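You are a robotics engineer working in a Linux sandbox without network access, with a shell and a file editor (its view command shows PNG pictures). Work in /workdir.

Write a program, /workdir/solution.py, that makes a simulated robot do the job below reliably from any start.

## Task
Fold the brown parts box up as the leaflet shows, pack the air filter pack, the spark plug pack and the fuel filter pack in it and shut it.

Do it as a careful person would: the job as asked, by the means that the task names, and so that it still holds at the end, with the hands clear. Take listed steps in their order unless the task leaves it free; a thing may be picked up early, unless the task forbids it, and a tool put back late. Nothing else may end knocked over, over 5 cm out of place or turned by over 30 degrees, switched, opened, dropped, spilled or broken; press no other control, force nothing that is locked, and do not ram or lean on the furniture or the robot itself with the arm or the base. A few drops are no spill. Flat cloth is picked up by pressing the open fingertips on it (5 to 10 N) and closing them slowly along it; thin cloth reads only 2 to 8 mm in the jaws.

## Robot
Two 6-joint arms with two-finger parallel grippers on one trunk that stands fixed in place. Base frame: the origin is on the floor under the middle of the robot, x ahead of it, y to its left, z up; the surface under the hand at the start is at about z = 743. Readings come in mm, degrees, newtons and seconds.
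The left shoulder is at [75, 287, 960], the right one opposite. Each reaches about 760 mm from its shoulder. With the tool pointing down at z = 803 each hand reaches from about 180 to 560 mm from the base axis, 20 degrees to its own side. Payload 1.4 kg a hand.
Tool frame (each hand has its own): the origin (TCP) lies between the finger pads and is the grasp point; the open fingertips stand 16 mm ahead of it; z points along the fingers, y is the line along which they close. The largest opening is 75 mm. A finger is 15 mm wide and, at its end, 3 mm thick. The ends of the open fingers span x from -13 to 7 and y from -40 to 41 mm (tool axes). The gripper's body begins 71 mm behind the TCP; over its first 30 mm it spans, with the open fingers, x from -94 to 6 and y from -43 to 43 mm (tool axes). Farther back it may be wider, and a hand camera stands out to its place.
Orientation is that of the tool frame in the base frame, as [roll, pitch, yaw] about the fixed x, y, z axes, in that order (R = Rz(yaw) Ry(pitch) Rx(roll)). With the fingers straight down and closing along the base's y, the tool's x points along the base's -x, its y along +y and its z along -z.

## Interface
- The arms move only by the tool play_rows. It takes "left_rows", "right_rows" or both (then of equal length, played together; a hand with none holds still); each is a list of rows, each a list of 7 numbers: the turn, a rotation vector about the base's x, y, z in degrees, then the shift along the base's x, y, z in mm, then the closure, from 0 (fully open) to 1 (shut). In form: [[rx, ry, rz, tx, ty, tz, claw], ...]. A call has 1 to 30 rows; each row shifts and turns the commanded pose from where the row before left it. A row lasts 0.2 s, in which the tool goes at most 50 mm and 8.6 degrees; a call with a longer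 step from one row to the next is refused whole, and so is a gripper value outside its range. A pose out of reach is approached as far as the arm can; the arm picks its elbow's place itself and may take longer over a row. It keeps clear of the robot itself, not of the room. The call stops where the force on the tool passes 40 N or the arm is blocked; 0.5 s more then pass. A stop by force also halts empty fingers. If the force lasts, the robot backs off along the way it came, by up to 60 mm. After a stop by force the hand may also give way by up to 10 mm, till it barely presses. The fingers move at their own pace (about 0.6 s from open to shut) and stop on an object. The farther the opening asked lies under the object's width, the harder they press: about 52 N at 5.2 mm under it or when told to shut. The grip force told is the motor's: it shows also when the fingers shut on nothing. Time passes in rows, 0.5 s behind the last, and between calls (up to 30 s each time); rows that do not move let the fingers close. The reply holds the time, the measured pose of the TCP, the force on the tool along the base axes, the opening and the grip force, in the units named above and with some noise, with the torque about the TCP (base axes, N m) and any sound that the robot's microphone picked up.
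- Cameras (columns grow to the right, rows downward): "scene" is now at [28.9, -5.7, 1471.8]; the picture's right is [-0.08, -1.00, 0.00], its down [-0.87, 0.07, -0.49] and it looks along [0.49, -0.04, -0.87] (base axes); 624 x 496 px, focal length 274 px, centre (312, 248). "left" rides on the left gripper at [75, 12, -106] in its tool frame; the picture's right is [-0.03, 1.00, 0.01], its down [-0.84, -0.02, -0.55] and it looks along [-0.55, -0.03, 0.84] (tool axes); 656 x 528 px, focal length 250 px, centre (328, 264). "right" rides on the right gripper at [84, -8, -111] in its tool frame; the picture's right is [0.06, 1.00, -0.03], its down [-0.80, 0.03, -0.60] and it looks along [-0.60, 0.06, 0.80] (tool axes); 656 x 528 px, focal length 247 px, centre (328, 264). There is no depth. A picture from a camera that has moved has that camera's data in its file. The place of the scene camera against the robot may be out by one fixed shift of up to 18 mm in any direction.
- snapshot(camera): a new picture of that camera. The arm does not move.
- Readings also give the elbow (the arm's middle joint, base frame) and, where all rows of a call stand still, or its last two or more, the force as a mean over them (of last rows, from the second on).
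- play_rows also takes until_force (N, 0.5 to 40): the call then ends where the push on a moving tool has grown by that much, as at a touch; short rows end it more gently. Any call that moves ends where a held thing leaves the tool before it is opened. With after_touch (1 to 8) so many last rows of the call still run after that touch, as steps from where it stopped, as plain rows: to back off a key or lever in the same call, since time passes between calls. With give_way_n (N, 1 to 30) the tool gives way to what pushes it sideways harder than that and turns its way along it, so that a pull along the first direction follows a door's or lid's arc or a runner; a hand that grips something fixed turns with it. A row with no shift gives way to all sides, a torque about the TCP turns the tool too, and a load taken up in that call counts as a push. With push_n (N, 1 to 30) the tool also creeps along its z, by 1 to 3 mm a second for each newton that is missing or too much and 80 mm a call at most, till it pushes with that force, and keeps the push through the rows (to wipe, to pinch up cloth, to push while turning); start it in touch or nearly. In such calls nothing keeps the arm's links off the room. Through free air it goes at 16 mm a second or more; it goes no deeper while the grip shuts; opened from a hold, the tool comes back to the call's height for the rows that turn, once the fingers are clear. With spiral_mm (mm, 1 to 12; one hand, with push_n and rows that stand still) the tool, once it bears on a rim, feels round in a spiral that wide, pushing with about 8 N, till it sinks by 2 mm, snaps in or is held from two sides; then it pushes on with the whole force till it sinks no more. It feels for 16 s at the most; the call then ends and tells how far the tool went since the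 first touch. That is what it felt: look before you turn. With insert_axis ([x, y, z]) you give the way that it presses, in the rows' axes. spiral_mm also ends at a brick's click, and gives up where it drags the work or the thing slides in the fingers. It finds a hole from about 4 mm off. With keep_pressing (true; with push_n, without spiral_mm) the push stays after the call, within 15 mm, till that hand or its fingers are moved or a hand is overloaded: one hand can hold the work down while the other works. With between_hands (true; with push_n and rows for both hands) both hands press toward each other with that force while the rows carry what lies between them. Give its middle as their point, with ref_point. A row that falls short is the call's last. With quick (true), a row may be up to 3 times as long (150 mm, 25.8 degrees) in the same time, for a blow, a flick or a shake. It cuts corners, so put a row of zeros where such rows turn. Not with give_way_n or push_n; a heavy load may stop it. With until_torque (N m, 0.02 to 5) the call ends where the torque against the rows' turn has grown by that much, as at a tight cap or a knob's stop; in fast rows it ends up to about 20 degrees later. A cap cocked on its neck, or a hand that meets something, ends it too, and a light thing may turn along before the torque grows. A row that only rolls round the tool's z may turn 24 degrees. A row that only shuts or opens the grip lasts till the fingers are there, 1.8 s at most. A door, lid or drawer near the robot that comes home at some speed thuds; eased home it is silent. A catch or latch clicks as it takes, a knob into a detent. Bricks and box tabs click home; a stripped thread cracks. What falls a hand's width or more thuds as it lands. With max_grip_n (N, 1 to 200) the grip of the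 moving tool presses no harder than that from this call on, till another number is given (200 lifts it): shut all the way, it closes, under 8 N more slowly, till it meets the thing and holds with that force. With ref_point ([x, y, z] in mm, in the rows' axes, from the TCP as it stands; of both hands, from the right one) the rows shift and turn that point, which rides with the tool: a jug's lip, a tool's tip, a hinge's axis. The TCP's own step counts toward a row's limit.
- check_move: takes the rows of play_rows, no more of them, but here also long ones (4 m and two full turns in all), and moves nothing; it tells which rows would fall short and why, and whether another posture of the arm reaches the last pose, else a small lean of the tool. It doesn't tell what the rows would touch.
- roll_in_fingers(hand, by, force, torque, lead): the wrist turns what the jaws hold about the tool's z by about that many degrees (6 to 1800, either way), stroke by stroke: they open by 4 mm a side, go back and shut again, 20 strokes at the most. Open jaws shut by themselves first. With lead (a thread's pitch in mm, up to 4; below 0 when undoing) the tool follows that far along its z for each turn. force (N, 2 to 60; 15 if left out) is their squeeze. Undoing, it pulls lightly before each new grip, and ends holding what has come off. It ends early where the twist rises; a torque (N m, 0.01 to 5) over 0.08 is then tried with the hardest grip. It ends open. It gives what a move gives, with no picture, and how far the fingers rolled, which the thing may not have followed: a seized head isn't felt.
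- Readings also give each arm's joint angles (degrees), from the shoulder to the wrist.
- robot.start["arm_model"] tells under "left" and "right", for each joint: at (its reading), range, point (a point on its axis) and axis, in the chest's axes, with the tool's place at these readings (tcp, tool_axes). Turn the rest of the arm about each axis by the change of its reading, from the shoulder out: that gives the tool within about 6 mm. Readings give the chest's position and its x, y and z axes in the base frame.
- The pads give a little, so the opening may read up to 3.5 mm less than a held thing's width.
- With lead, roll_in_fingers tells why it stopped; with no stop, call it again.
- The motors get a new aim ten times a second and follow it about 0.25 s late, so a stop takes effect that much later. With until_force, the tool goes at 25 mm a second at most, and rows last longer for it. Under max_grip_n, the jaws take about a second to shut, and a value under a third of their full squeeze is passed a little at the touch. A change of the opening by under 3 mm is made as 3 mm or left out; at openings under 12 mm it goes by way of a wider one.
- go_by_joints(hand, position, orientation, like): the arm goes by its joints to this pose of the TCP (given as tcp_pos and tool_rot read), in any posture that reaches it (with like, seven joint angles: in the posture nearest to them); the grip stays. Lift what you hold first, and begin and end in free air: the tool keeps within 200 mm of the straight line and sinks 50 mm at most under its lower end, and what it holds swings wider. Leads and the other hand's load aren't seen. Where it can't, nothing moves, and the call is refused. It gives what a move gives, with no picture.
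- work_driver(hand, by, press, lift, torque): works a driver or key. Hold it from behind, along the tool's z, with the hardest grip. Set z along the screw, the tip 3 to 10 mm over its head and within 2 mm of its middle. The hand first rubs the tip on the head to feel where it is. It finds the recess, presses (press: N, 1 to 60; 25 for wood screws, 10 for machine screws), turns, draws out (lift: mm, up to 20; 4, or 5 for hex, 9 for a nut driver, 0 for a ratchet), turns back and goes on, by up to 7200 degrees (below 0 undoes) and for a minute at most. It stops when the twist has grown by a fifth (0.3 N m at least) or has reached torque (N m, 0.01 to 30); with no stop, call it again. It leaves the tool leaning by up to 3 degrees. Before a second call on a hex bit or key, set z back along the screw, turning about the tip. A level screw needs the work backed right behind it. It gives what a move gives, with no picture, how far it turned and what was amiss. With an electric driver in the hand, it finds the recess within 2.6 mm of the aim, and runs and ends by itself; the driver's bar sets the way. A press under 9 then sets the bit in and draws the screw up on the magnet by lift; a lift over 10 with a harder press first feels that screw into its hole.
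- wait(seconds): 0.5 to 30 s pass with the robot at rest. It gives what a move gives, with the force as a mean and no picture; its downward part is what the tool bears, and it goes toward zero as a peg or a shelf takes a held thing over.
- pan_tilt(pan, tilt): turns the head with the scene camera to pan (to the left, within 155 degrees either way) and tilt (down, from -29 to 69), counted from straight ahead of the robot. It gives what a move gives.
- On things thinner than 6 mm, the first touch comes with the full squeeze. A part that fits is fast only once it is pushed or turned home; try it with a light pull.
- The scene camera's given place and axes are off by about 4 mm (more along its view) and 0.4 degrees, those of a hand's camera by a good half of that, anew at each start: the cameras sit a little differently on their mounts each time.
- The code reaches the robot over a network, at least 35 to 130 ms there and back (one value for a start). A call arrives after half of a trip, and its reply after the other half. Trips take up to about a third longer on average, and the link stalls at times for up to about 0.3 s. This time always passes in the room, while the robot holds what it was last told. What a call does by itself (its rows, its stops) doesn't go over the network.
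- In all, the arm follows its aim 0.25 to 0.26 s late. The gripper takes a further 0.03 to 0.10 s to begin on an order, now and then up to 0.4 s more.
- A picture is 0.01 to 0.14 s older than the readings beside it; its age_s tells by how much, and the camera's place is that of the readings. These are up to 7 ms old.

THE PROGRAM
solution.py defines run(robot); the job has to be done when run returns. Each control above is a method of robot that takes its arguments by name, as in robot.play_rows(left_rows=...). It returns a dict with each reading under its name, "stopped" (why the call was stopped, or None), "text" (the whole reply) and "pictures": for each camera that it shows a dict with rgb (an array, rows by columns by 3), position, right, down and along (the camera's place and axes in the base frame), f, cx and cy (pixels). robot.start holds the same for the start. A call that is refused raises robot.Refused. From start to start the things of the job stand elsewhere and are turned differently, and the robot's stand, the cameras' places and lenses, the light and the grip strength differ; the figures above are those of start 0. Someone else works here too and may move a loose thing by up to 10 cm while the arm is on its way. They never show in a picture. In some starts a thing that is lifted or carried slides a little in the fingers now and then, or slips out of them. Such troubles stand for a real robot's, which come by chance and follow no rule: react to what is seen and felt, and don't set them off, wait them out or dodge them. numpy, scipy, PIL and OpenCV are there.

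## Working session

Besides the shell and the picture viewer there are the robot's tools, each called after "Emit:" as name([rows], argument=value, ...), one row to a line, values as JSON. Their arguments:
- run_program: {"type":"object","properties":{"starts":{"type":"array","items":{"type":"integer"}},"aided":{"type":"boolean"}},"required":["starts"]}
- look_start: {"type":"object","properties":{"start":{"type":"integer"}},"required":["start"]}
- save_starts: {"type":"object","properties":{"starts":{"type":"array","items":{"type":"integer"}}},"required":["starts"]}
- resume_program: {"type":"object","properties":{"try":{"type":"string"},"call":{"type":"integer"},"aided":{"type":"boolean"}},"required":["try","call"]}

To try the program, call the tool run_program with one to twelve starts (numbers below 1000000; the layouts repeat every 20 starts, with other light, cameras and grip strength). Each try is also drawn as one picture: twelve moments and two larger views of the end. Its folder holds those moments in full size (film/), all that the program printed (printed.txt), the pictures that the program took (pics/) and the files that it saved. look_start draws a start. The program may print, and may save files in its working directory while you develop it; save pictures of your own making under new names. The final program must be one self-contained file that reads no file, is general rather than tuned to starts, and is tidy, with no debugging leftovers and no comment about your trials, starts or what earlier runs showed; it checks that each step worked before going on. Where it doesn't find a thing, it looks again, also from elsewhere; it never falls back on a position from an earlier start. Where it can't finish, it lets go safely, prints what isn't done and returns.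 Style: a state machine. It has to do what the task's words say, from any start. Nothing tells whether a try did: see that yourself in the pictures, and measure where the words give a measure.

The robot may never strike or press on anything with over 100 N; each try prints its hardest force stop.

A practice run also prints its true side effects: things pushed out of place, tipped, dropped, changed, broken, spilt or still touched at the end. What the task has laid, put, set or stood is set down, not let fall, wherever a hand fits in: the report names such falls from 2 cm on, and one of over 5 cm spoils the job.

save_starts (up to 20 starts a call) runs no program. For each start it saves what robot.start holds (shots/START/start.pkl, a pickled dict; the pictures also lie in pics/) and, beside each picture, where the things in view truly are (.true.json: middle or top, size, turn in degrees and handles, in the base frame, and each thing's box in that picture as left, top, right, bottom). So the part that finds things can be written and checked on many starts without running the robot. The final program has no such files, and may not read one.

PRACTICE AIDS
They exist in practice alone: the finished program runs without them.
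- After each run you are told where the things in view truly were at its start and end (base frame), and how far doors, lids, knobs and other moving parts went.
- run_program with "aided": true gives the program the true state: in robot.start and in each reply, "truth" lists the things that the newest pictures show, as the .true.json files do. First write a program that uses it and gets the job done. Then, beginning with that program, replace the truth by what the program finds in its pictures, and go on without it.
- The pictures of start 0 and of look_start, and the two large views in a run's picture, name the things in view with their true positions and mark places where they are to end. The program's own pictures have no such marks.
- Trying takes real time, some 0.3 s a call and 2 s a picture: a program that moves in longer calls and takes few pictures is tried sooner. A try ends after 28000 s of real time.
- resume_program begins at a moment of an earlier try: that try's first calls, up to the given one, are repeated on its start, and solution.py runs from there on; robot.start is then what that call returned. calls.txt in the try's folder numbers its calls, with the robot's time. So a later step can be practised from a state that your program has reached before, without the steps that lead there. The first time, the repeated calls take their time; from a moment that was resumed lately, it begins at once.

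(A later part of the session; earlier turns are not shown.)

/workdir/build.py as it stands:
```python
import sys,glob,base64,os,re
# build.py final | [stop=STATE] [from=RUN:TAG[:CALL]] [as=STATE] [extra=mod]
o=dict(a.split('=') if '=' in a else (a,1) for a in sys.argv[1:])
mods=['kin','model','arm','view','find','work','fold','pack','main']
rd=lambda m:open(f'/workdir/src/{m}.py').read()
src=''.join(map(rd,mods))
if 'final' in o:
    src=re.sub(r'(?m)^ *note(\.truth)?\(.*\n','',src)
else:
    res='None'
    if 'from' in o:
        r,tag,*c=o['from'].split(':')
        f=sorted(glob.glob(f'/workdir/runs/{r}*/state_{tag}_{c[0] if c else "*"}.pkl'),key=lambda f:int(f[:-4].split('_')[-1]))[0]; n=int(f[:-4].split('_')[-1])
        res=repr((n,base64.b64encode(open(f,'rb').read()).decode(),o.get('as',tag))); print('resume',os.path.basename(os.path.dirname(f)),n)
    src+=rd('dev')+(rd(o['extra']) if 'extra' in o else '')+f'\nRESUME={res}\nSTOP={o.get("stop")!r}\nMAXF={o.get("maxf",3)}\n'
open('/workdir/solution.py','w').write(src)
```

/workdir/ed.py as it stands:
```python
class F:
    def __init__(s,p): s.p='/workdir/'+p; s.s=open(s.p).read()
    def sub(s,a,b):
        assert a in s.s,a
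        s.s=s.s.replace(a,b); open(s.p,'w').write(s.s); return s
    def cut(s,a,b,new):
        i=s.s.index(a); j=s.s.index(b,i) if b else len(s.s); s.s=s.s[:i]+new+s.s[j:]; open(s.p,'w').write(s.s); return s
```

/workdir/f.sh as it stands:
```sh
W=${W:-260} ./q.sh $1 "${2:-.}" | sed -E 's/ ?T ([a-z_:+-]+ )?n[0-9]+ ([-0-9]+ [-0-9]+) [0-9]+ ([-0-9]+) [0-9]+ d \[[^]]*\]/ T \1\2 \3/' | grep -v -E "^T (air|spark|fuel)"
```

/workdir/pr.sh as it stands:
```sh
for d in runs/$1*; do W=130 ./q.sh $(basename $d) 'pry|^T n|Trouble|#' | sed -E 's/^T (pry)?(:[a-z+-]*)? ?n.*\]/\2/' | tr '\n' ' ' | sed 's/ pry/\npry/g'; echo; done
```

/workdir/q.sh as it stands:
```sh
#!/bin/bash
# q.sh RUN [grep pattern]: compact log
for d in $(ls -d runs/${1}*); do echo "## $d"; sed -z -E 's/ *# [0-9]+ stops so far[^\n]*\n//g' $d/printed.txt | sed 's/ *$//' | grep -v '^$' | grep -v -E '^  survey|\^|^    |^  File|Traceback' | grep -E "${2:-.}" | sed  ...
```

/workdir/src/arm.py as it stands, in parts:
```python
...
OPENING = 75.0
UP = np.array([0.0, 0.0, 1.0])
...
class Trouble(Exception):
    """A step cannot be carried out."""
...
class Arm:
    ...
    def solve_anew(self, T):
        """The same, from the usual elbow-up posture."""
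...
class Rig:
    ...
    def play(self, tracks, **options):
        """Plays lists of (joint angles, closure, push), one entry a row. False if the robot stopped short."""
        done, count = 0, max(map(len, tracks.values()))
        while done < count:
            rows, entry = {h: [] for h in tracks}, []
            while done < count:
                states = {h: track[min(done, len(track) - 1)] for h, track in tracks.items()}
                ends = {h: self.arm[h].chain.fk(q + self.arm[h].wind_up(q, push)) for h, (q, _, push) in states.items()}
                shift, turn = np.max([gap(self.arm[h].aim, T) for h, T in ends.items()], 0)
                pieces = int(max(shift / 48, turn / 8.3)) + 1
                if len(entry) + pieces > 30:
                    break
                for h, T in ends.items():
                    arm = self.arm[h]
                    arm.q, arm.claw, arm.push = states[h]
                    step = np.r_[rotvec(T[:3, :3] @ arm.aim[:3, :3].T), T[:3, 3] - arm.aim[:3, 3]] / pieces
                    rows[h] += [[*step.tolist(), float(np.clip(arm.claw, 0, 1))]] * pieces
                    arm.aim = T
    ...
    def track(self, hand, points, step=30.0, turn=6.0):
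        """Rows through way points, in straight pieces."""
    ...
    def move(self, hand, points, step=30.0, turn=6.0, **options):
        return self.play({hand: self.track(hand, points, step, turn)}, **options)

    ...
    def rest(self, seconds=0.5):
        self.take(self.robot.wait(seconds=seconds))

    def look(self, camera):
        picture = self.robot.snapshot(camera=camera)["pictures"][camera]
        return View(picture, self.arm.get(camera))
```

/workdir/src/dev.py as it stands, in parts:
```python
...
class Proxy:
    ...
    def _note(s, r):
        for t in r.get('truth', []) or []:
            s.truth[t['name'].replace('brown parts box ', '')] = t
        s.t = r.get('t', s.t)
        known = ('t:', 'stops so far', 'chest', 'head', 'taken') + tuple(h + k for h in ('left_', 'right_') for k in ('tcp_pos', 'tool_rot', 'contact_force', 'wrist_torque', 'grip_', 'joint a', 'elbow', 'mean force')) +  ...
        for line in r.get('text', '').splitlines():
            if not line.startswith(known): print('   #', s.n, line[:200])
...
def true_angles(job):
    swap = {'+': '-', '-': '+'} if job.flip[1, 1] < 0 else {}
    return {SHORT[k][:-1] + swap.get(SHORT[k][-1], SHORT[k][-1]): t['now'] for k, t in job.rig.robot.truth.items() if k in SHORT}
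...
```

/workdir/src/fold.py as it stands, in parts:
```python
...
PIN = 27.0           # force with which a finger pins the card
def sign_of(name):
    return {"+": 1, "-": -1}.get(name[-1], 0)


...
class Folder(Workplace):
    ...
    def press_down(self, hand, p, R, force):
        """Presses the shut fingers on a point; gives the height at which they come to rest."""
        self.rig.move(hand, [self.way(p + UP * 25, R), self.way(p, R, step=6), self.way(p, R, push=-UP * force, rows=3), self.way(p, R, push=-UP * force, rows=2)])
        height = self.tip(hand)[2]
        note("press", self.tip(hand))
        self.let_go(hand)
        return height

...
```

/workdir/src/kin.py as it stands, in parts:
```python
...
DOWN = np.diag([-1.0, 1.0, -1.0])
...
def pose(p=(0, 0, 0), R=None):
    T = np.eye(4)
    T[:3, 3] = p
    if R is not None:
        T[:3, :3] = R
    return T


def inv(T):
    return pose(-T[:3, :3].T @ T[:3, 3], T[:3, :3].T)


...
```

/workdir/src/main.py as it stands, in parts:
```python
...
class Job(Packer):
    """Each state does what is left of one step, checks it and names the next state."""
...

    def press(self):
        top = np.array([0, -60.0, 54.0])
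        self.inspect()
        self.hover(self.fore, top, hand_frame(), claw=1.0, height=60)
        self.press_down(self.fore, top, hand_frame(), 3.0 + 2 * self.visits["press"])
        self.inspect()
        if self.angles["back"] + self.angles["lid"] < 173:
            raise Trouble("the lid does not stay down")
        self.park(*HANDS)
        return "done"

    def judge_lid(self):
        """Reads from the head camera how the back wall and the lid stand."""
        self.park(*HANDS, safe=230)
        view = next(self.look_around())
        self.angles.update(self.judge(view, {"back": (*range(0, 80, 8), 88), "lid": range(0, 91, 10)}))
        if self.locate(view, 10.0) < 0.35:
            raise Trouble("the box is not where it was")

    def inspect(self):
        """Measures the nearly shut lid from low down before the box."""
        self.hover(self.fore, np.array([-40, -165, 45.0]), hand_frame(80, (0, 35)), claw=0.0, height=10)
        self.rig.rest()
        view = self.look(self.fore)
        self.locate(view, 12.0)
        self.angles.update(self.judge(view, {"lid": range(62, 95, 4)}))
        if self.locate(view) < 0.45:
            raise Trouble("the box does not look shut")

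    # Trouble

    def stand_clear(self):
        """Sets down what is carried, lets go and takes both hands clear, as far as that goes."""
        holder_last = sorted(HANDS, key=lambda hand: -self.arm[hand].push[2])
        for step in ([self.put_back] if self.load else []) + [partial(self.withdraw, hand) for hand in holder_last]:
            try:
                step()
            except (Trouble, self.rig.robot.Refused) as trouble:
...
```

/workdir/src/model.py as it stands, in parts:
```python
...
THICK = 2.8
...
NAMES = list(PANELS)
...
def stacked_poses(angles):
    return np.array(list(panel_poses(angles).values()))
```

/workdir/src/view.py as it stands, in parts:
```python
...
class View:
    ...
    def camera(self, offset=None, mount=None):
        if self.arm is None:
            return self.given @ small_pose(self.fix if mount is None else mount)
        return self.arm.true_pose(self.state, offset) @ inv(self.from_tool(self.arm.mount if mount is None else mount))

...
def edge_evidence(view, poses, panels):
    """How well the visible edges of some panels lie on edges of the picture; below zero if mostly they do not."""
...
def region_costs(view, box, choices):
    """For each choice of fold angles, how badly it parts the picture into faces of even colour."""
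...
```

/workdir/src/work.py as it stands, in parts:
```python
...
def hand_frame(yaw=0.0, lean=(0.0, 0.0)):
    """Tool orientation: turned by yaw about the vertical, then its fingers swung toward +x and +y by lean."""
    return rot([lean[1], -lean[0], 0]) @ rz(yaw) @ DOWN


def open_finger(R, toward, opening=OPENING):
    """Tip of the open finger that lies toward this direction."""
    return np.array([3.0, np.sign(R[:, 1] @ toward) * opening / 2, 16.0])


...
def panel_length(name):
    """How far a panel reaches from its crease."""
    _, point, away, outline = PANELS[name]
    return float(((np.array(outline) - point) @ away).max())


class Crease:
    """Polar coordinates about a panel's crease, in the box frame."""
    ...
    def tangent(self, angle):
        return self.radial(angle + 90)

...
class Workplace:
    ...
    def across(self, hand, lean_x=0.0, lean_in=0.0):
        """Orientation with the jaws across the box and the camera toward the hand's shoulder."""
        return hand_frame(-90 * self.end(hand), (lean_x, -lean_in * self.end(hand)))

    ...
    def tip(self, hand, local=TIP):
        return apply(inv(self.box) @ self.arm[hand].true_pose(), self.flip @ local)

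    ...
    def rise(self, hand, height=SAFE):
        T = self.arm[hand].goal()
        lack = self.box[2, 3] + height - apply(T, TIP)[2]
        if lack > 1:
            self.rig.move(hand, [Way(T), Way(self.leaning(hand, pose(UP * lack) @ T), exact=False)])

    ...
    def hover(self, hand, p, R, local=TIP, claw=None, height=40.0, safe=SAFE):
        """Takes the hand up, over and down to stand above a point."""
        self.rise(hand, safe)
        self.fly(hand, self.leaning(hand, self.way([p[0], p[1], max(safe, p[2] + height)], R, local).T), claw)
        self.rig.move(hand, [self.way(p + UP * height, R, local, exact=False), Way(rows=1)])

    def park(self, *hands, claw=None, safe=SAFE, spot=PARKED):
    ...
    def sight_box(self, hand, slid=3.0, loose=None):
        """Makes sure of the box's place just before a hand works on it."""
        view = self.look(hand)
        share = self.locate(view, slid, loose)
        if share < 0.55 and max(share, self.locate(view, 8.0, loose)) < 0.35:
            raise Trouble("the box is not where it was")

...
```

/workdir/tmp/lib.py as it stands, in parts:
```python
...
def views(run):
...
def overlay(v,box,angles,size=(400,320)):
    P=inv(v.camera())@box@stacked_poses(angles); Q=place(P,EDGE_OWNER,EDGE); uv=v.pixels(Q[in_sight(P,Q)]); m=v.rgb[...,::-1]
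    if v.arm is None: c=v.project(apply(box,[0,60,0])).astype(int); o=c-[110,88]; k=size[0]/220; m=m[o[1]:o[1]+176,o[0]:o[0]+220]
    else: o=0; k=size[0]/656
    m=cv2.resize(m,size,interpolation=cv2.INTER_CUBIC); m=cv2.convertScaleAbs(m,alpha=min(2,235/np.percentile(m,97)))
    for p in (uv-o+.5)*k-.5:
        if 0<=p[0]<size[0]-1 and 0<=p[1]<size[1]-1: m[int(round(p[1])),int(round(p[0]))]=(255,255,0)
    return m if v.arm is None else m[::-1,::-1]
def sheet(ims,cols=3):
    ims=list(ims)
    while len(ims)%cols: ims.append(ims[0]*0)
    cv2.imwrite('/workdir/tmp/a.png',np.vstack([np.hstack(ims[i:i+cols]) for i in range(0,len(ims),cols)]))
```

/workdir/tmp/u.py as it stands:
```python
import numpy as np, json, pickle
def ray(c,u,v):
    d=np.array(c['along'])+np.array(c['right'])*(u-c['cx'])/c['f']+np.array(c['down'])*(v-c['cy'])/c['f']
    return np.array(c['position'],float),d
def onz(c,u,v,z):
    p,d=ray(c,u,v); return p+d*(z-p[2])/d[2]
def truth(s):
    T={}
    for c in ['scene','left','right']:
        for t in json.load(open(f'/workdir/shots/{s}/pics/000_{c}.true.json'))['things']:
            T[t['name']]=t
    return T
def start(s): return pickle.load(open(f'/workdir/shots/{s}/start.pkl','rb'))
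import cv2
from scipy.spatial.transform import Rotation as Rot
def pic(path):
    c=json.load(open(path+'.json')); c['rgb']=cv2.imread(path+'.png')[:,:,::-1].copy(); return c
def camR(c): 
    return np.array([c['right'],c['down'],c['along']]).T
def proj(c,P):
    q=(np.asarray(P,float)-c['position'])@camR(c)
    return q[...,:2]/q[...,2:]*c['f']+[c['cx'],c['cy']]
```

```bash
cd /workdir/tmp && cat > insp.py <<'E'
from lib import *
ims=[]
def judge(v,box,angles,ranges):
    choices = [dict(zip(ranges, a)) for a in itertools.product(*ranges.values())]
    shapes = [{**angles, **c} for c in choices]
    tc, panels = inv(v.camera()) @ box, [NAMES.index(n) for n in ranges]
    e = np.array([edge_evidence(v, tc @ stacked_poses(s), panels) for s in shapes])
    sc=0.15*e-100*region_costs(v,box,shapes)
    return choices[np.argmax(sc)],sc-sc.max()
for run in ('068_start34','068_start33','068_start36','068_start24'):
    V=[v for v in views(run) if v.arm and v.r['angles']['lid']>60 and v.r['hands'][v.name][0][2,3]<820 and v.r['n']>600][-2:]
    for v in V:
        r=v.r; t=r['truth']['brown parts box']
        print(run,r['n'],r['true']['lid'],r['true']['back'],(r['box'][:3,3]-t['centre']).round(),judge(v,r['box'],r['angles'],{'lid':range(62,95,4)}))
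        ims.append(overlay(v,r['box'],r['angles']))
sheet(ims,4)
E
python3 insp.py
```

```text
068_start34 692 81.0 86.6 [16.  5.  0.] ({'lid': 82}, array([-42.61, -40.04, -38.86, -20.14,  -8.32,   0.  ,  -6.9 ,  -3.17,  -5.81]))
068_start34 704 80.9 86.6 [ 10. -24.   0.] ({'lid': 90}, array([-44.68, -36.92, -36.29, -35.29, -15.83,  -3.66,  -2.51,   0.  ,  -0.12]))
068_start36 802 80.9 86.6 [2. 2. 1.] ({'lid': 82}, array([-49.32, -43.89, -34.55, -21.55,  -9.06,   0.  ,  -6.31,  -2.74,  -4.87]))
068_start36 814 94.1 87.8 [ 1. -3.  1.] ({'lid': 94}, array([-59.53, -51.69, -41.54, -25.28, -13.89,  -4.17,  -9.52,  -3.42,   0.  ]))
068_start24 646 82.2 86.8 [  5. -10.   0.] ({'lid': 90}, array([-47.04, -39.86, -37.96, -26.9 , -14.8 ,  -1.51,  -3.7 ,   0.  ,  -2.61]))
068_start24 658 94.4 87.8 [ 5. -7.  0.] ({'lid': 94}, array([-57.89, -50.94, -39.18, -23.15, -12.8 ,  -4.08,  -9.55,  -3.26,   0.  ]))
```

View /workdir/tmp/a.png

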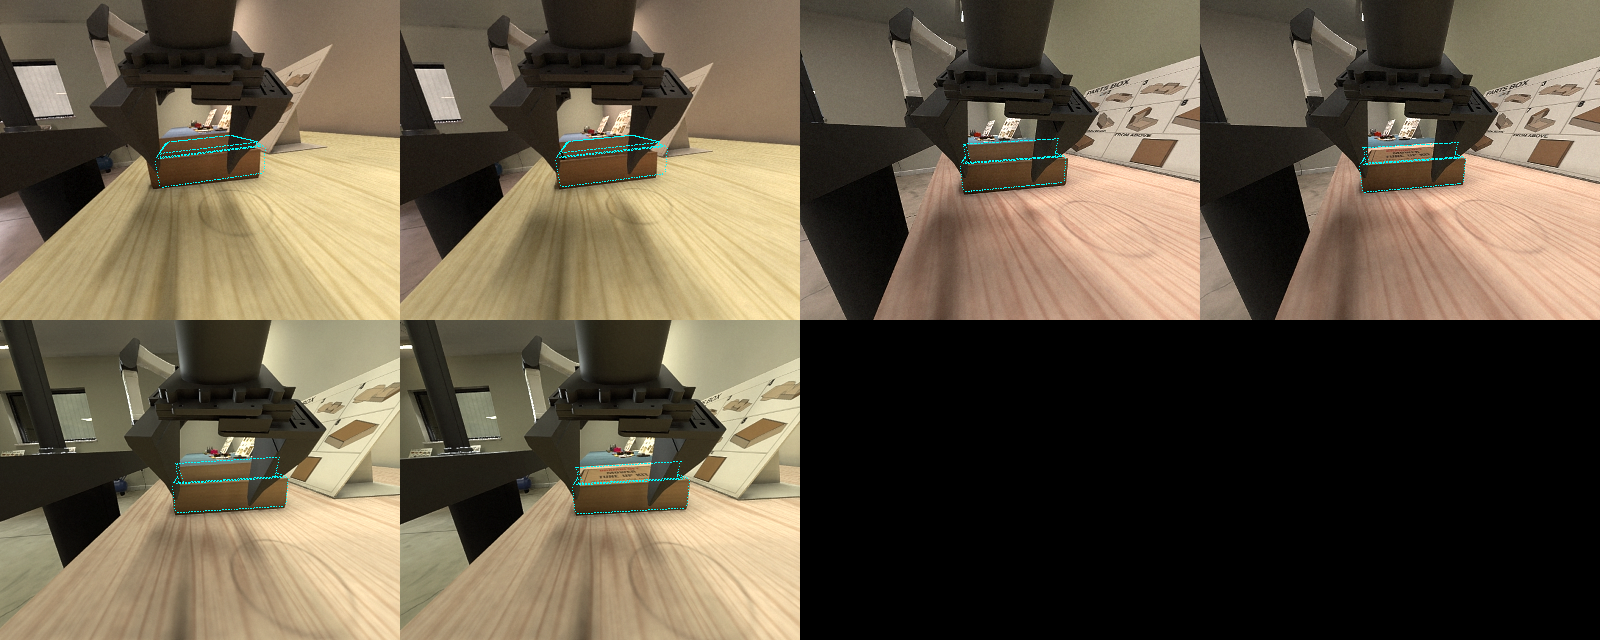

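```bash
cd /workdir && python3 - <<'E'
from ed import F
F('src/main.py').cut('    def press(self):','    def judge_lid','''    def press(self):
        top = np.array([0, -58.0, 54.0])
        if self.inspect() < 162:
            raise Trouble("the flap is not tucked in")
        self.hover(self.fore, top, hand_frame(), claw=1.0, height=60)
        self.sight_box(self.fore)
        self.press_down(self.fore, top, hand_frame(), 3.0 + 2 * self.visits["press"])
        if self.inspect() < 175:
            raise Trouble("the lid does not stay down")
        return "done"

''').cut('    def inspect(self):','    # Trouble','''    def inspect(self):
        """Measures from behind the box how far round the nearly shut lid has come; level is 180 degrees."""
        self.park(self.fore)
        self.hover(self.aft, np.array([0, 70, 165.0]), self.across(self.aft, 0, 30), claw=0.0, height=0)
        self.rig.rest()
        self.angles.update(back=87.0, lid=84.0)
        self.sight_box(self.aft, 10.0, {"lid": 10})
        self.park(self.aft)
        return self.angles["back"] + self.angles["lid"]

''')
E
./f.sh 068_start35 | cut -c1-200 | sed -n 1,75p
```

```text
## runs/068_start35
== survey call 0 t 0.0
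 blank [440 138 742 -156] 0.95508033
 calibrate right 2 [0.1 0 -0 0.9 1.9 -0.1] [1 -1.1 -3.1 0.1 0.1 -0 ] [436.7 132.7 740.3 -155.7]
 calibrate left 2 [-0 0.5 0.1 1.7 -0.8 -4.5] [-1.6 2.4 -2.4 -0 -0.1 -0 ] [431.6 136 740.2 -155.3]
 seek air [509.8 -294.8] [96.1 56.9 22 ] 0.8 6
 seek spark [548.6 340 ] [85.6 25.9 23.9] 1.9 2
 seek fuel [357.1 -279.2] [65.3 31.9 24.5] 1.5 9
 goal [404 85] 0.0
 T end 437 137 -156
== clear call 23 t 31.0
 sight air [505.3 -293.3] [4.7 0.1] [96.5 57.3 22 ] 0.4
 pick right (0, 0, 0)
 width 57.5 57.27951878524703
 lack 0.5 57.5
 sight air [394.2 -374.4] [20 0.7] [96 57.1 22 ] 0.3
 seek air [400.5 -376.2] [96 57 22] 0.6 6
 seek spark [548.3 339.9] [85.6 25.9 23.9] 1.8 2
 seek fuel [357 -279.7] [65.4 31.9 24.5] 1.1 10
 T end 437 137 -156
== clear call 45 t 61.7
 sight spark [548.6 341 ] [1.1 0.4] [85.5 25.9 24 ] 0.4
 pick left (0, 0, 0)
 width 26.2 25.864089063165455
 lack 1.1 26.2
 sight spark [395.4 390.6] [22 0.1] [85.7 25.9 24 ] 0.3
 seek air [400.5 -376.2] [96 57 22] 0.6 6
 seek spark [395.8 385.6] [85.7 25.9 23.9] 1.1 4
 seek fuel [357 -279.7] [65.4 31.9 24.5] 1.1 9
 T end 437 137 -156
== clear call 67 t 93.5
 sight fuel [351.5 -278.8] [5.6 0.5] [64.4 31.7 24.3] 0.7
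 pick right (0, 0, 0)
 width 32.0 31.689380740030536
 lack 0.9 32.0
 sight fuel [379.9 -451.4] [22.4 0.2] [65.1 31.8 24.4] 0.5
 seek air [400.1 -375.8] [96 57 22] 0.4 6
 seek spark [395.8 385.6] [85.7 25.9 23.9] 1.1 4
 seek fuel [387 -454.7] [65.8 31.8 24.4] 1.5 8
 T end 437 137 -156
== clear call 89 t 126.2
 T end 437 137 -156
== place call 90 t 126.2
 blank [431 135 740.2 -156 ] 0.9628903
 locate scene 1.0 285 [1 -0.6 -0.6] {}
 off 70 25
 slide 1.0 [(0, -165), (0, 255)]
 hold left [1 -1.8 -1.6] [-2 -0.6 5.8]
 hold right [-1.3 1.3 -0.9] [0.1 -0.6 13 ]
 slid [22.3 49.8] [-152.4 11.7] [0.5 1 ] [-8.4 0.5] [-5 -7] [2.9 -0.9] [0.6 -0.4 3.8] [6 3.4 14.1]
 T end 412 90 -176
== place call 108 t 156.2
 blank [407 87 740.2 -176 ] 0.967973
 locate scene 1.0 285 [-0.4 -1.5 -0.3] {}
 off 7 4
 slide 1.0 [(0, -165), (0, 255)]
 hold left [-0.4 -1 -1.8] [-1.2 0 6 ]
 hold right [-1.8 1.3 -0.8] [0.4 0.5 12.3]
 slid [9.7 3.7] [-22.1 2.5] [0.8 0.6] [-8.1 0.9] [-11.8 -4.2] [0.4 -0.1] [2.4 0.6 2.3] [6.7 1.4 11.9]
 T end 408 87 -179
== place call 126 t 187.1
 blank [401 84 740.2 -178 ] 0.9723814
 locate scene 1.0 287 [1.7 -1.7 0.1] {}
 off 1 2
 calibrate right 4 [0.3 -0 0 1.2 2.3 -0.1] [0.8 -1.6 -2.9 0.1 0.1 0.2] [405.8 83.1 741.2 -178.5]
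 calibrate left 4 [-0.3 0.3 -0.2 2.2 -1 -4.7] [-1.8 2.2 -2.9 -0.1 -0.1 -0.1] [401.3 86.8 742.7 -178.2]
 T end 408 87 -179
== sides call 160 t 240.3
 locate left 0.79 92 [4 -0.9 -0.4] {}
 pry 63.2 53.4 44 [-5.5 2.9 -9.8]
 T 408 87 -179 side+=17
 T pry:side+ 408 87 -179
 locate left 0.69 86 [-3.4 0.4 0.2] {}
 pry 67.3 53.4 45 [-4.2 -3.6 -2.6]
 T 411 86 -179 side-=20
```

```bash
cd /workdir && ./f.sh 068_start38 | cut -c1-200 | awk '/== sides/{f=1} /== ears/{f=0} f'
```

```text
== sides call 157 t 243.3
 locate left 0.85 144 [-1.4 0.9 0.3] {}
 pry 62.7 45.3 45 [2.8 -7.6 -5.3]
 T 407 73 174
 pry 58.5 46.2 41 [6.7 -7.8 -5.3]
 T 406 73 174
 pry 54.0 45.6 40 [9.4 -7.8 -5.4]
 T 407 73 174
 T pry:side+ 405 73 174
 locate left 0.73 93 [0.4 0.5 -0.4] {}
 pry 64.5 43.5 47 [-5.2 2.2 0.2]
 T 404 73 174 side-=3
 pry 61.5 45.6 45 [-7.7 2.9 0.2]
 T 404 73 174
 pry 58.5 43.5 45 [-9.3 2.7 0.1]
 T 405 72 174
 T pry:side- 406 73 174
 hold right [-6.2 5.7 -7.6] [-1.3 -3.4 30 ]
 locate left 0.82 145 [-3.6 -3.3 -0.4] {'side+': -12.0}
 21/2/-10 54/2/-12 73/1/-1 92/0/-2 112/0/-2 132/0/0 152/0/-0 163/0/-0
 T 406 73 174
!! Trouble sides 220 the finger has missed the panel side+ g fold_side overfold
 T clear 406 73 174
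 blank [416 69 749.5 174 ] 0.94989824
 locate scene 0.82 286 [2.9 -1.4 0.5] {}
== sides call 230 t 354.9
 locate left 0.55 144 [-7.6 2.1 0.1] {}
 locate left 0.72 141 [-6.4 3.2 -0.3] {}
 pry 71.7 47.1 43 [-0.9 -7.4 -8.1]
 T 405 73 174 side+=6
 pry 64.8 44.7 37 [5.9 -7.5 -8.4]
 T 404 73 174
 pry 52.8 48.0 40 [5.8 -6.7 -7.7]
 T 397 71 176 side+=46
 T pry:side+ 396 71 176 side+=14
 hold right [-6.3 6.3 -7.4] [-2.5 -4.1 30.5]
 locate left 0.74 143 [-3.1 -1.2 -1.6] {'side+': -1.0}
 23/2/-0 31/2/2 38/2/2 46/3/2 58/4/1 73/4/1 86/4/-0 94/4/-1 109/5/-1 130/4/-1 136/3/-3 139/4/-4 140/6/-4 143/7/-4 145/9/-4 147/11/-4 149/12/-4 155/14/-2 155/14/-3 156/15/-2
 T 396 72 176 bear+=-29 side+=147 fear+=-29
 T fold_side:side+ 396 73 176 bear+=-12 side+=75 fear+=-12
 hold left [-0.9 -4.5 -2.2] [-3.2 -0.6 27 ]
 locate right 0.76 112 [3.5 -3.5 0.3] {'side-': -11.0}
 16/2/3 47/2/-8 60/1/-2 74/0/-1 87/0/-2 101/0/1 114/0/2 127/0/-2 139/0/-1 155/0/-3 160/0/-3
 T 396 73 176 side-=6
!! Trouble sides 313 the finger has missed the panel side- g fold_side overfold
 T clear 396 73 176
 blank [410 69 749.5 176 ] 0.9469586
 locate scene 0.88 302 [-0.9 -0.9 0.3] {}
== sides call 323 t 500.5
 locate left 0.5 112 [-1.5 1.5 -0.2] {}
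 locate left 0.45 111 [-0.8 3.4 0.2] {}
 pry 63.9 50.7 43 [-10.9 2.2 0.6]
 T 398 72 176 side-=45
 pry 49.2 47.4 45 [-10.2 2.3 0.6]
 T 398 72 176 side-=56
 T pry:side- 399 72 176 side-=22
 hold left [-1.8 -2.4 -2.5] [-1.8 -0.3 27.5]
 locate right 0.94 115 [1.3 -2.7 0.9] {'side-': 2.0}
 25/2/-7 35/1/-1 41/1/2 48/2/2 56/3/1 67/4/1 84/4/1 94/4/1 105/4/2 119/4/2 135/4/2 139/4/2 141/5/2 145/7/2 147/8/2 150/10/2 150/11/2 154/13/2 161/13/3
 T 399 72 176 side-=160 bear-=-73 fear-=-73
 T fold_side:side- 399 72 176 side-=82 bear-=-35 fear-=-35
 T end 399 72 176
== sides call 733 t 1080.9
 T end 401 67 176
```

```bash
cd /workdir && ./f.sh 068_start35 | cut -c1-200 | sed -n 76,120p; ./pr.sh 068 | cut -c1-150 | grep -v '^$' | sed -E 's/\!\!.*//' | head -120
```

```text
 pry 54.7 45.9 42 [-9.8 -2.9 -2.5]
 T 412 86 -179 side-=61
 # 187 stopped in row 3 (left hand): the force on the tool passed its limit at 41 N (the readings are from after the stop); 
 # 189 stopped in row 6 (left hand): the held thing left the tool; 
 pry 46.2 45.6 40 [-10.9 -2.3 -3.5]
 T 410 88 -178 side-=64
 T pry:side- 419 86 -179 side-=29
 hold right [-3.7 6.1 -11 ] [-0.6 -1.6 28.1]
 locate left 0.46 140 [2.1 2.3 -1 ] {'side+': 4.0}
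 locate left 0.77 141 [15.6 -0.4 1.9] {'side+': -6.0}
 20/2/-25 57/1/-24 83/0/-6 109/0/-1 138/0/3 164/0/4
 T 419 86 -179 side+=9
!! Trouble sides 212 the finger has missed the panel side+ g fold_side overfold
 T clear 419 86 -179
 blank [410 87 742.7 -178 ] 0.95033425
 locate scene 0.89 285 [3.6 1.3 0.6] {}
== sides call 222 t 338.0
 locate left 0.17 84 [2.5 0.1 -0.6] {}
 locate left 0.23 81 [7.6 -0.5 -0.8] {}
!! Trouble sides 225 the box is not where it was g pry sight_box
 T clear 419 86 -179
 blank [410 84 742.7 -178 ] 0.9469382
 locate scene 0.9 285 [3.7 -1.7 0.6] {}
== sides call 232 t 354.2
 locate left 0.19 85 [2.8 0.6 -0.3] {}
 locate left 0.2 85 [8.1 2.1 0 ] {}
!! Trouble sides 235 the box is not where it was g pry sight_box
 T clear 419 86 -179
FINAL sides front=0 rim=-0 bear-=0 fear-=0 inner=0 wing-=0 side-=29 fear+=0 side+=9 back=-0 lid=-0 flap=0 bear+=0 wing+=0
## runs/068_start24 
pry 64.9 54.4 44 [1.5 4.9 -5.2] :side+ side+=19 
pry 67.0 45.9 46 [-4.3 -0.9 -1.8] 
pry 57.1 45.9 44 [-9.2 -0.8 -1.1] 
pry 47.6 44.2 45 [-8.5 -0.5 -2 ] :side- side-=32 
pry 64.6 57.5 51 [0.8 -1.7 -0.7] :inner rim=1 inner=12  # 352 heard: click, click 
pry 61.9 52.4 45 [1.4 4.5 -2.9] :wing+ wing+=21 
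pry 62.6 54.7 47 [-3.5 -1.7 2.1] :wing- wing-=20 
pry 62.9 55.4 48 [0.8 1.8 1.8] :flap flap=20 
## runs/068_start30 
pry 58.1 46.2 45 [1.9 4.5 -4.7] 
pry 49.8 48.3 46 [2.2 4.4 -4.1] :side+ side+=18 
pry 68.3 49.5 46 [-4 -0.7 -1.8] 
pry 60.7 47.8 43 [-9.4 0.4 -1.3] 
pry 49.0 47.4 44 [-10 0.7 -1.5] :side- side-=22 
pry 63.8 46.2 54 [1.2 -2 -1 ] 
pry 55.1 47.8 50 [1.2 -6.2 -0.2] 
pry 47.3 46.2 50 [1.5 -6.6 -0.7] :inner inner=22 rim=0  # 443 stopped in row 9 (right hand): the held thing left the tool;   # 460 left hand out of re
## runs/068_start31 
pry 66.3 59.1 46 [-3.2 3.4 -4.7] :side+ side+=19 
pry 67.5 58.5 46 [-2.7 -1.6 -0.9] :side- side-=20 
pry 65.7 58.1 51 [-0.9 -1 -1.2] :inner inner=11 rim=2  # 390 stopped in row 8 (left hand): the force on the tool passed its limit at 52 N (the reading
## runs/068_start32  # 55 stopped in row 5 (right hand): the held thing left the tool;  
pry 62.7 44.7 49 [-2.6 0.7 -5.5] 
pry 60.9 45.5 43 [3.3 2.7 -5.5] 
pry 49.7 48.6 44 [2.5 2.6 -5.3] :side+ side+=15 
pry 69.1 46.2 50 [-2.2 1.2 0.2] 
pry 59.2 46.2 46 [-7.8 2.1 0.4] 
pry 47.5 46.0 48 [-7.1 3.3 -0.1] :side- side-=29 
pry 66.0 54.6 48 [0.6 -2.4 -3.5] :inner inner=10 rim=1 
## runs/068_start33 
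pry 64.0 45.9 46 [1.9 0.5 -4.2] 
pry 50.8 47.2 45 [3.5 0.8 -4.1] :side+ side+=24 
pry 67.8 60.2 48 [-1.2 2 0.4] :side- side-=19 
pry 64.3 55.6 53 [-0.4 -1.5 1.3] :inner rim=2 inner=10  # 390 heard: click, click 
pry 59.1 46.2 43 [4.2 -4.2 -3.7] 
pry 46.4 45.6 44 [3.8 -4.3 -3.9] :wing+ wing+=22 
pry 65.9 54.8 44 [-4.7 1.5 -1 ] :wing- wing-=21 
pry 64.0 56.4 47 [-0.3 -0.2 -1.1] :flap flap=20 
## runs/068_start34 
pry 65.2 50.4 47 [-1.4 0.2 -5 ] 
pry 56.8 46.8 44 [3.7 2.3 -4.7] 
pry 47.9 46.2 45 [3 2.8 -4.8] :side+ side+=28 
pry 66.4 56.8 45 [-5.3 2.1 -0.5] :side- 
pry 63.0 54.3 50 [-1.1 -3.6 -0.6] :inner rim=2 inner=9  # 391 heard: click, click  # 392 stopped in row 6 (left hand): the force on the tool passed it
pry 61.9 52.4 44 [0.9 -0.3 -3.6] :wing+ wing+=19 
pry 64.4 52.9 45 [-4.5 -1 0.4] :wing- wing-=20 
pry 64.4 51.5 46 [-1.1 6.1 1.3] 
pry 47.3 43.7 47 [-1 8.5 0.6] :flap flap=28 
## runs/068_start35 
pry 63.2 53.4 44 [-5.5 2.9 -9.8] :side+ 
pry 67.3 53.4 45 [-4.2 -3.6 -2.6] 
pry 54.7 45.9 42 [-9.8 -2.9 -2.5]  # 187 stopped in row 3 (left hand): the force on the tool passed its limit at 41 N (the readings are from after the
pry 46.2 45.6 40 [-10.9 -2.3 -3.5] :side- side-=29 
pry sight_box 
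pry sight_box 
## runs/068_start36 
pry 65.0 43.8 50 [-2.5 -2.1 -5.1] 
pry 62.0 43.5 44 [2.3 0.7 -5.4] 
pry 50.5 48.0 45 [2.6 0.7 -4.9] :side+ side+=20  # 202 stopped in row 6 (right hand): the force on the tool passed its limit at 40 N (the readings are
pry 66.8 60.0 28 [-7.5 -4.3 1.1] :side- 
pry 66.2 47.0 53 [-2.6 -1.2 -1.5] 
pry 61.0 49.5 49 [-2.2 -6.8 -0.9] :inner inner=12 rim=2  # 484 heard: click, click  # 485 stopped in row 6 (left hand): the force on the tool passed i
pry 62.5 43.8 47 [0 -1.5 -4.9] 
pry 57.8 45.5 41 [5.2 -4 -4.5] 
pry 46.5 45.2 43 [4.4 -4.3 -5.1] :wing+ wing+=22 
pry 64.5 45.8 45 [-6.5 -2.2 -0.2] 
pry 53.5 45.2 43 [-9.8 -2.1 -0.6] :wing- wing-=28 
pry 63.5 50.5 47 [0.9 4.1 -0.1] 
pry 47.2 44.0 48 [0.8 5.3 -0.5] :flap flap=26 
## runs/068_start38 
pry 62.7 45.3 45 [2.8 -7.6 -5.3] 
pry 58.5 46.2 41 [6.7 -7.8 -5.3] 
pry 54.0 45.6 40 [9.4 -7.8 -5.4] :side+ 
pry 64.5 43.5 47 [-5.2 2.2 0.2] 
pry 61.5 45.6 45 [-7.7 2.9 0.2] 
pry 58.5 43.5 45 [-9.3 2.7 0.1] :side- 
pry 71.7 47.1 43 [-0.9 -7.4 -8.1] 
pry 64.8 44.7 37 [5.9 -7.5 -8.4] 
pry 52.8 48.0 40 [5.8 -6.7 -7.7] :side+ side+=14 
pry 63.9 50.7 43 [-10.9 2.2 0.6] 
pry 49.2 47.4 45 [-10.2 2.3 0.6] :side- side-=22 
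pry 63.6 47.4 54 [-1.3 -2 -0.7] 
pry 56.1 47.7 50 [-1.2 -7.6 0.3] 
pry 48.0 47.1 51 [-1.2 -7.1 0 ] :inner rim=3 inner=18 
## runs/068_start39 
pry 66.1 51.8 46 [-6.1 -2.2 -9.5] 
pry 53.2 46.2 44 [-2.6 -0.8 -9.3] :side+ side+=22 
pry 66.8 50.0 42 [-4.3 -2.1 -5 ] 
pry 54.2 46.5 40 [-10 -2.6 -4.6]  # 208 stopped in row 6 (right hand): the held thing left the tool;  
pry 47.2 45.5 39 [-10 -4.1 -5 ] :side- side-=28 
pry 65.5 53.5 49 [-0.2 -2.1 -3.4] 
pry 56.3 46.5 49 [-0.4 -6.9 -2 ] 
pry 47.6 46.5 49 [-0.9 -5.8 -2.9] :inner rim=3 inner=20  # 461 stopped in row 9 (right hand): the held thing left the tool;   # 478 left hand out of r
```

```bash
cd /workdir && cat > src/x.py <<'E'

def xpry(self, name, hand, along, variants, tilt=36.0):
    crease, arm = Crease(name, self.angles, along), self.arm[hand]
    spot = crease.origin + crease.out * (panel_length(name) / 2 + 34.5 - OPENING) + UP * THICK / 2
    def R(a):
        return hand_frame(0, crease.out[:2] * a) @ DOWN @ upright
    def pin(a, width, down, lift, side=0, **more):
        way = self.way(spot, R(a), open_finger(R(0), -crease.out, width), -UP * down - crease.out * side, **more)
        way.also = (self.flip @ open_finger(R(0), crease.out, width), self.box[:3, :3] @ crease.tangent(a) * lift)
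        return way
    def st():
        i, o = (self.tip(hand, open_finger(R(0), s * crease.out, arm.width)) for s in (-1, 1))
        return '%.1f/%.1f/%.1f' % ((i - spot) @ crease.out, o[2] - i[2], arm.width)
    for lean in (0, 6, 12, 18):
        upright = self.across(hand, 0, lean) if sign_of(name) else hand_frame(0, (lean, 0))
        if arm.solve_anew(pose([6, 0, 0]) @ pin(-2.5, OPENING, 0, 0).T) is not None:
            break
    for v in variants:
        self.hover(hand, spot, R(-2.5), open_finger(R(0), -crease.out), claw=0.0)
        self.sight_box(hand)
        self.rig.move(hand, [self.way(spot + UP * 9, R(-2.5), open_finger(R(0), -crease.out)), pin(-2.5, OPENING, 0, 0, rows=3)])
        out = [name, lean, v]
        if v == 'scan':
            for d, l in ((19, 0), (19, -5), (19, -10), (12, -15), (5, -20), (19, -10), (27, -6), (27, 0)):
                self.rig.move(hand, [pin(-2.5, OPENING, d, l, rows=3)]); out.append(st())
            self.rig.move(hand, [pin(-2.5, OPENING, 0, 0)]); print(*out); self.rise(hand); continue
        n, grip, d0, l0, P, l1, side = v
        self.rig.move(hand, [pin(-2.5, OPENING, d0, l0, rows=3)]); out.append(st())
        self.rig.move(hand, [pin(-2.5, OPENING - 10, P, l1, side, claw=0.4), pin(-2.5, OPENING - 10, P, l1, side, rows=4)], max_grip_n=grip); out.append(st())
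        width = arm.width
        steps = [pin(a, width - a ** 2 / 200, P, min(a, 5.0), side, exact=False) for a in np.linspace(0, tilt, n + 1)]
        self.rig.play({hand: [self.rig.track(hand, [step])[-1] for step in steps]}, **({'quick': True} if n < 5 else {})); out.append(st())
        self.rig.move(hand, [pin(tilt - 4, OPENING, PIN, 2, claw=0.0, exact=False), pin(5, OPENING, PIN, 0, exact=False)])
        self.rig.move(hand, [pin(5, OPENING, 0, 0)], max_grip_n=200)
        self.rise(hand)
        self.look(hand); a = true_angles(self)[name]
        print(*out, '->', a)
        if a > 8: self.angles[name] = a; break
def xs(self):
    V = ['scan', (5, 20, 10, -18, 24, -10, 0), (3, 20, 19, -10, 27, -6, 0), (3, 24, 10, -18, 24, -10, 5), (2, 24, 10, -18, 24, -10, 5)]
    for name in ('side+', 'side-'): xpry(self, name, self.fore, -25 - 5 * sign_of(name), V)
    xpry(self, 'inner', self.fore, -25, V[2:]); self.park(self.fore)
    for name in ('wing+', 'wing-', 'flap'): xpry(self, name, self.aft, 235 * abs(sign_of(name)), V[2:], 32.)
Job.sides = xs
E
python3 - <<'E'
from ed import F
F('src/arm.py').sub("pieces = int(max(shift / 48, turn / 8.3)) + 1",'pieces = int(max(shift / 48, turn / 8.3) / (3 if options.get("quick") else 1)) + 1')
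E
python3 build.py from=068_start38:sides extra=x
```

```text
resume 068_start38 157
```

Emit:
resume_program(try="068_start38", call=157, aided=true)

```text
start 38: the program ran to its end; ended at 442 s after 140 calls; force stops 0; side effects: none; picture: runs/074_start38/film.png
truly, at the start (base frame, mm): brown parts box middle [504.0, 94.0, 750.0], turned 141.0 degrees; air filter pack middle [493.0, -242.0, 760.0], turned -1.0 degrees; brown parts box inside top [503.0, 92.0, 751.0], turned 141.0 degrees; spark plug pack middle [369.0, 368.0, 760.0], turned 145.0 degrees; fuel filter pack middle [285.0, -296.0, 760.0], turned 102.0 degrees; brown parts box right side middle [408.0, 171.0, 750.0], turned to 0.0 degrees (shut 90.0, open 0.0); brown parts box right back ear middle [341.0, 88.0, 750.0], turned to 0.0 degrees (shut 90.0, open 0.0); brown parts box right lid wing middle [281.0, -2.0, 750.0], turned to 0.0 degrees (shut 90.0, open 0.0); brown parts box right front ear middle [476.0, 255.0, 750.0], turned to -0.0 degrees (shut 90.0, open 0.0); brown parts box lid flap middle [308.0, -146.0, 750.0], turned to 0.0 degrees (shut 90.0, open 0.0); brown parts box lid middle [370.0, -70.0, 750.0], turned to 0.0 degrees (shut 90.0, open 0.0); brown parts box back wall middle [435.0, 10.0, 750.0], turned to -0.0 degrees (shut 90.0, open 0.0); brown parts box front wall middle [572.0, 178.0, 750.0], turned to -0.0 degrees (shut 90.0, open 0.0); brown parts box left lid wing middle [456.0, -144.0, 750.0], turned to 0.0 degrees (shut 90.0, open 0.0); brown parts box wall top middle [591.0, 201.0, 750.0], turned to -0.0 degrees (shut 90.0, open 0.0); brown parts box inner wall middle [610.0, 224.0, 750.0], turned to -0.0 degrees (shut 90.0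, open 0.0)
truly, at the end (base frame, mm): brown parts box middle [404.0, 61.0, 750.0], turned 174.0 degrees; air filter pack middle [389.0, -377.0, 760.0], turned -1.0 degrees; brown parts box inside top [404.0, 59.0, 752.0], turned 174.0 degrees; spark plug pack middle [369.0, 368.0, 760.0], turned 145.0 degrees; fuel filter pack middle [285.0, -348.0, 760.0], turned 0.0 degrees; brown parts box lid flap middle [371.0, -246.0, 757.0], turned to 19.2 degrees (shut 90.0, open 0.0); brown parts box lid middle [381.0, -149.0, 750.0], turned to 0.0 degrees (shut 90.0, open 0.0); brown parts box left lid wing middle [492.0, -165.0, 756.0], turned to 17.4 degrees (shut 90.0, open 0.0); brown parts box right lid wing middle [270.0, -141.0, 757.0], turned to 19.1 degrees (shut 90.0, open 0.0); brown parts box back wall middle [392.0, -47.0, 750.0], turned to 0.1 degrees (shut 90.0, open 0.0); brown parts box left back ear middle [514.0, -59.0, 757.0], turned to 0.0 degrees (shut 90.0, open 0.0); brown parts box right back ear middle [271.0, -33.0, 754.0], turned to 0.0 degrees (shut 90.0, open 0.0); brown parts box right front ear middle [293.0, 181.0, 755.0], turned to 0.0 degrees (shut 90.0, open 0.0); brown parts box inner wall middle [422.0, 227.0, 756.0], turned to 10.3 degrees (shut 90.0, open 0.0); brown parts box left side middle [526.0, 48.0, 757.0], turned to 15.5 degrees (shut 90.0, open 0.0); brown parts box right side middle [282.0, 74.0, 754.0], turned to 9.0 degrees (shut 90.0, open 0.0)
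truly, parts that move: brown parts box right side turns from 90 (shut) to 0 (open) degrees: 0 at the start, 0 to 9 on the way, 9 at the end; brown parts box right back ear turns from 90 (shut) to 0 (open) degrees: 0 at the start, 0 to 0 on the way, 0 at the end; brown parts box right lid wing turns from 90 (shut) to 0 (open) degrees: 0 at the start, 0 to 19.1 on the way, 19.1 at the end; brown parts box right front ear turns from 90 (shut) to 0 (open) degrees: -0 at the start, -0 to -0 on the way, 0 at the end; brown parts box lid flap turns from 90 (shut) to 0 (open) degrees: 0 at the start, 0 to 40.1 on the way, 19.2 at the end; brown parts box lid turns from 90 (shut) to 0 (open) degrees: 0 at the start, -0.1 to 0.1 on the way, 0 at the end; brown parts box back wall turns from 90 (shut) to 0 (open) degrees: -0 at the start, -0 to 0.2 on the way, 0.1 at the end; brown parts box front wall turns from 90 (shut) to 0 (open) degrees: -0 at the start, -1.3 to 0.2 on the way, -1.1 at the end
```

```bash
cd /workdir && W=220 ./q.sh 074 'side|wing|inner|flap|#|rror'
```

```text
## runs/074_start38
== sides call 157 t 243.4
side+ 18 scan 0.6/-2.5/73.8 -0.2/-2.9/73.8 -2.5/-3.0/73.8 -4.2/-3.8/73.8 -4.2/-3.4/74.1 -3.5/-3.5/73.8 -4.1/-3.7/73.8 -0.8/-2.6/73.8
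side+ 18 (5, 20, 10, -18, 24, -10, 0) -4.2/-4.3/74.1 0.1/-2.6/64.2 3.1/25.3/43.5 -> 0.0
side+ 18 (3, 20, 19, -10, 27, -6, 0) -3.3/-3.8/73.8 -1.7/-2.7/66.6 -2.2/25.4/44.1 -> 1.0
side+ 18 (3, 24, 10, -18, 24, -10, 5) -5.4/-4.2/74.4 -4.1/-3.5/65.1 1.6/25.2/43.5 -> 1.4
side+ 18 (2, 24, 10, -18, 24, -10, 5) -5.0/-4.0/74.4 -4.5/-3.3/66.9 -3.8/26.9/46.8 -> 15.5
side- 0 scan 4.5/-2.2/75.0 4.4/-2.2/75.0 5.6/-2.0/75.0 3.8/-2.3/75.0 3.0/-2.6/75.0 4.2/-2.1/75.0 8.1/-1.0/75.0 6.0/-1.7/75.0
side- 0 (5, 20, 10, -18, 24, -10, 0) 2.2/-2.4/74.7 10.1/-1.4/64.5 7.1/27.3/45.9 -> 9.0
inner 0 (3, 20, 19, -10, 27, -6, 0) 1.2/-2.1/74.7 5.4/-2.0/65.1 4.6/25.1/43.5 -> 4.6
inner 0 (3, 24, 10, -18, 24, -10, 5) 1.9/-2.7/74.4 4.4/-2.4/62.1 -5.0/26.1/47.1 -> 10.3
wing+ 0 (3, 20, 19, -10, 27, -6, 0) -4.3/-4.5/74.4 -0.9/-3.6/58.8 4.6/25.1/47.1 -> 17.4
wing- 0 (3, 20, 19, -10, 27, -6, 0) 4.4/-2.6/75.0 7.9/-1.9/62.4 5.6/24.4/45.9 -> 19.1
flap 0 (3, 20, 19, -10, 27, -6, 0) 1.4/-2.3/74.7 3.6/-1.9/63.0 8.0/24.7/45.3 -> 19.2
T end n297 404 61 750 174 0 d [11 -3 -1] flap=19 inner=10 rim=3 wing-=19 side-=9 wing+=17 side+=16
FINAL None flap=19 fear-=0 inner=10 rim=3 wing-=19 front=-1 lid=0 side-=9 wing+=17 side+=16 fear+=-0 bear+=0 back=0 bear-=0
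```

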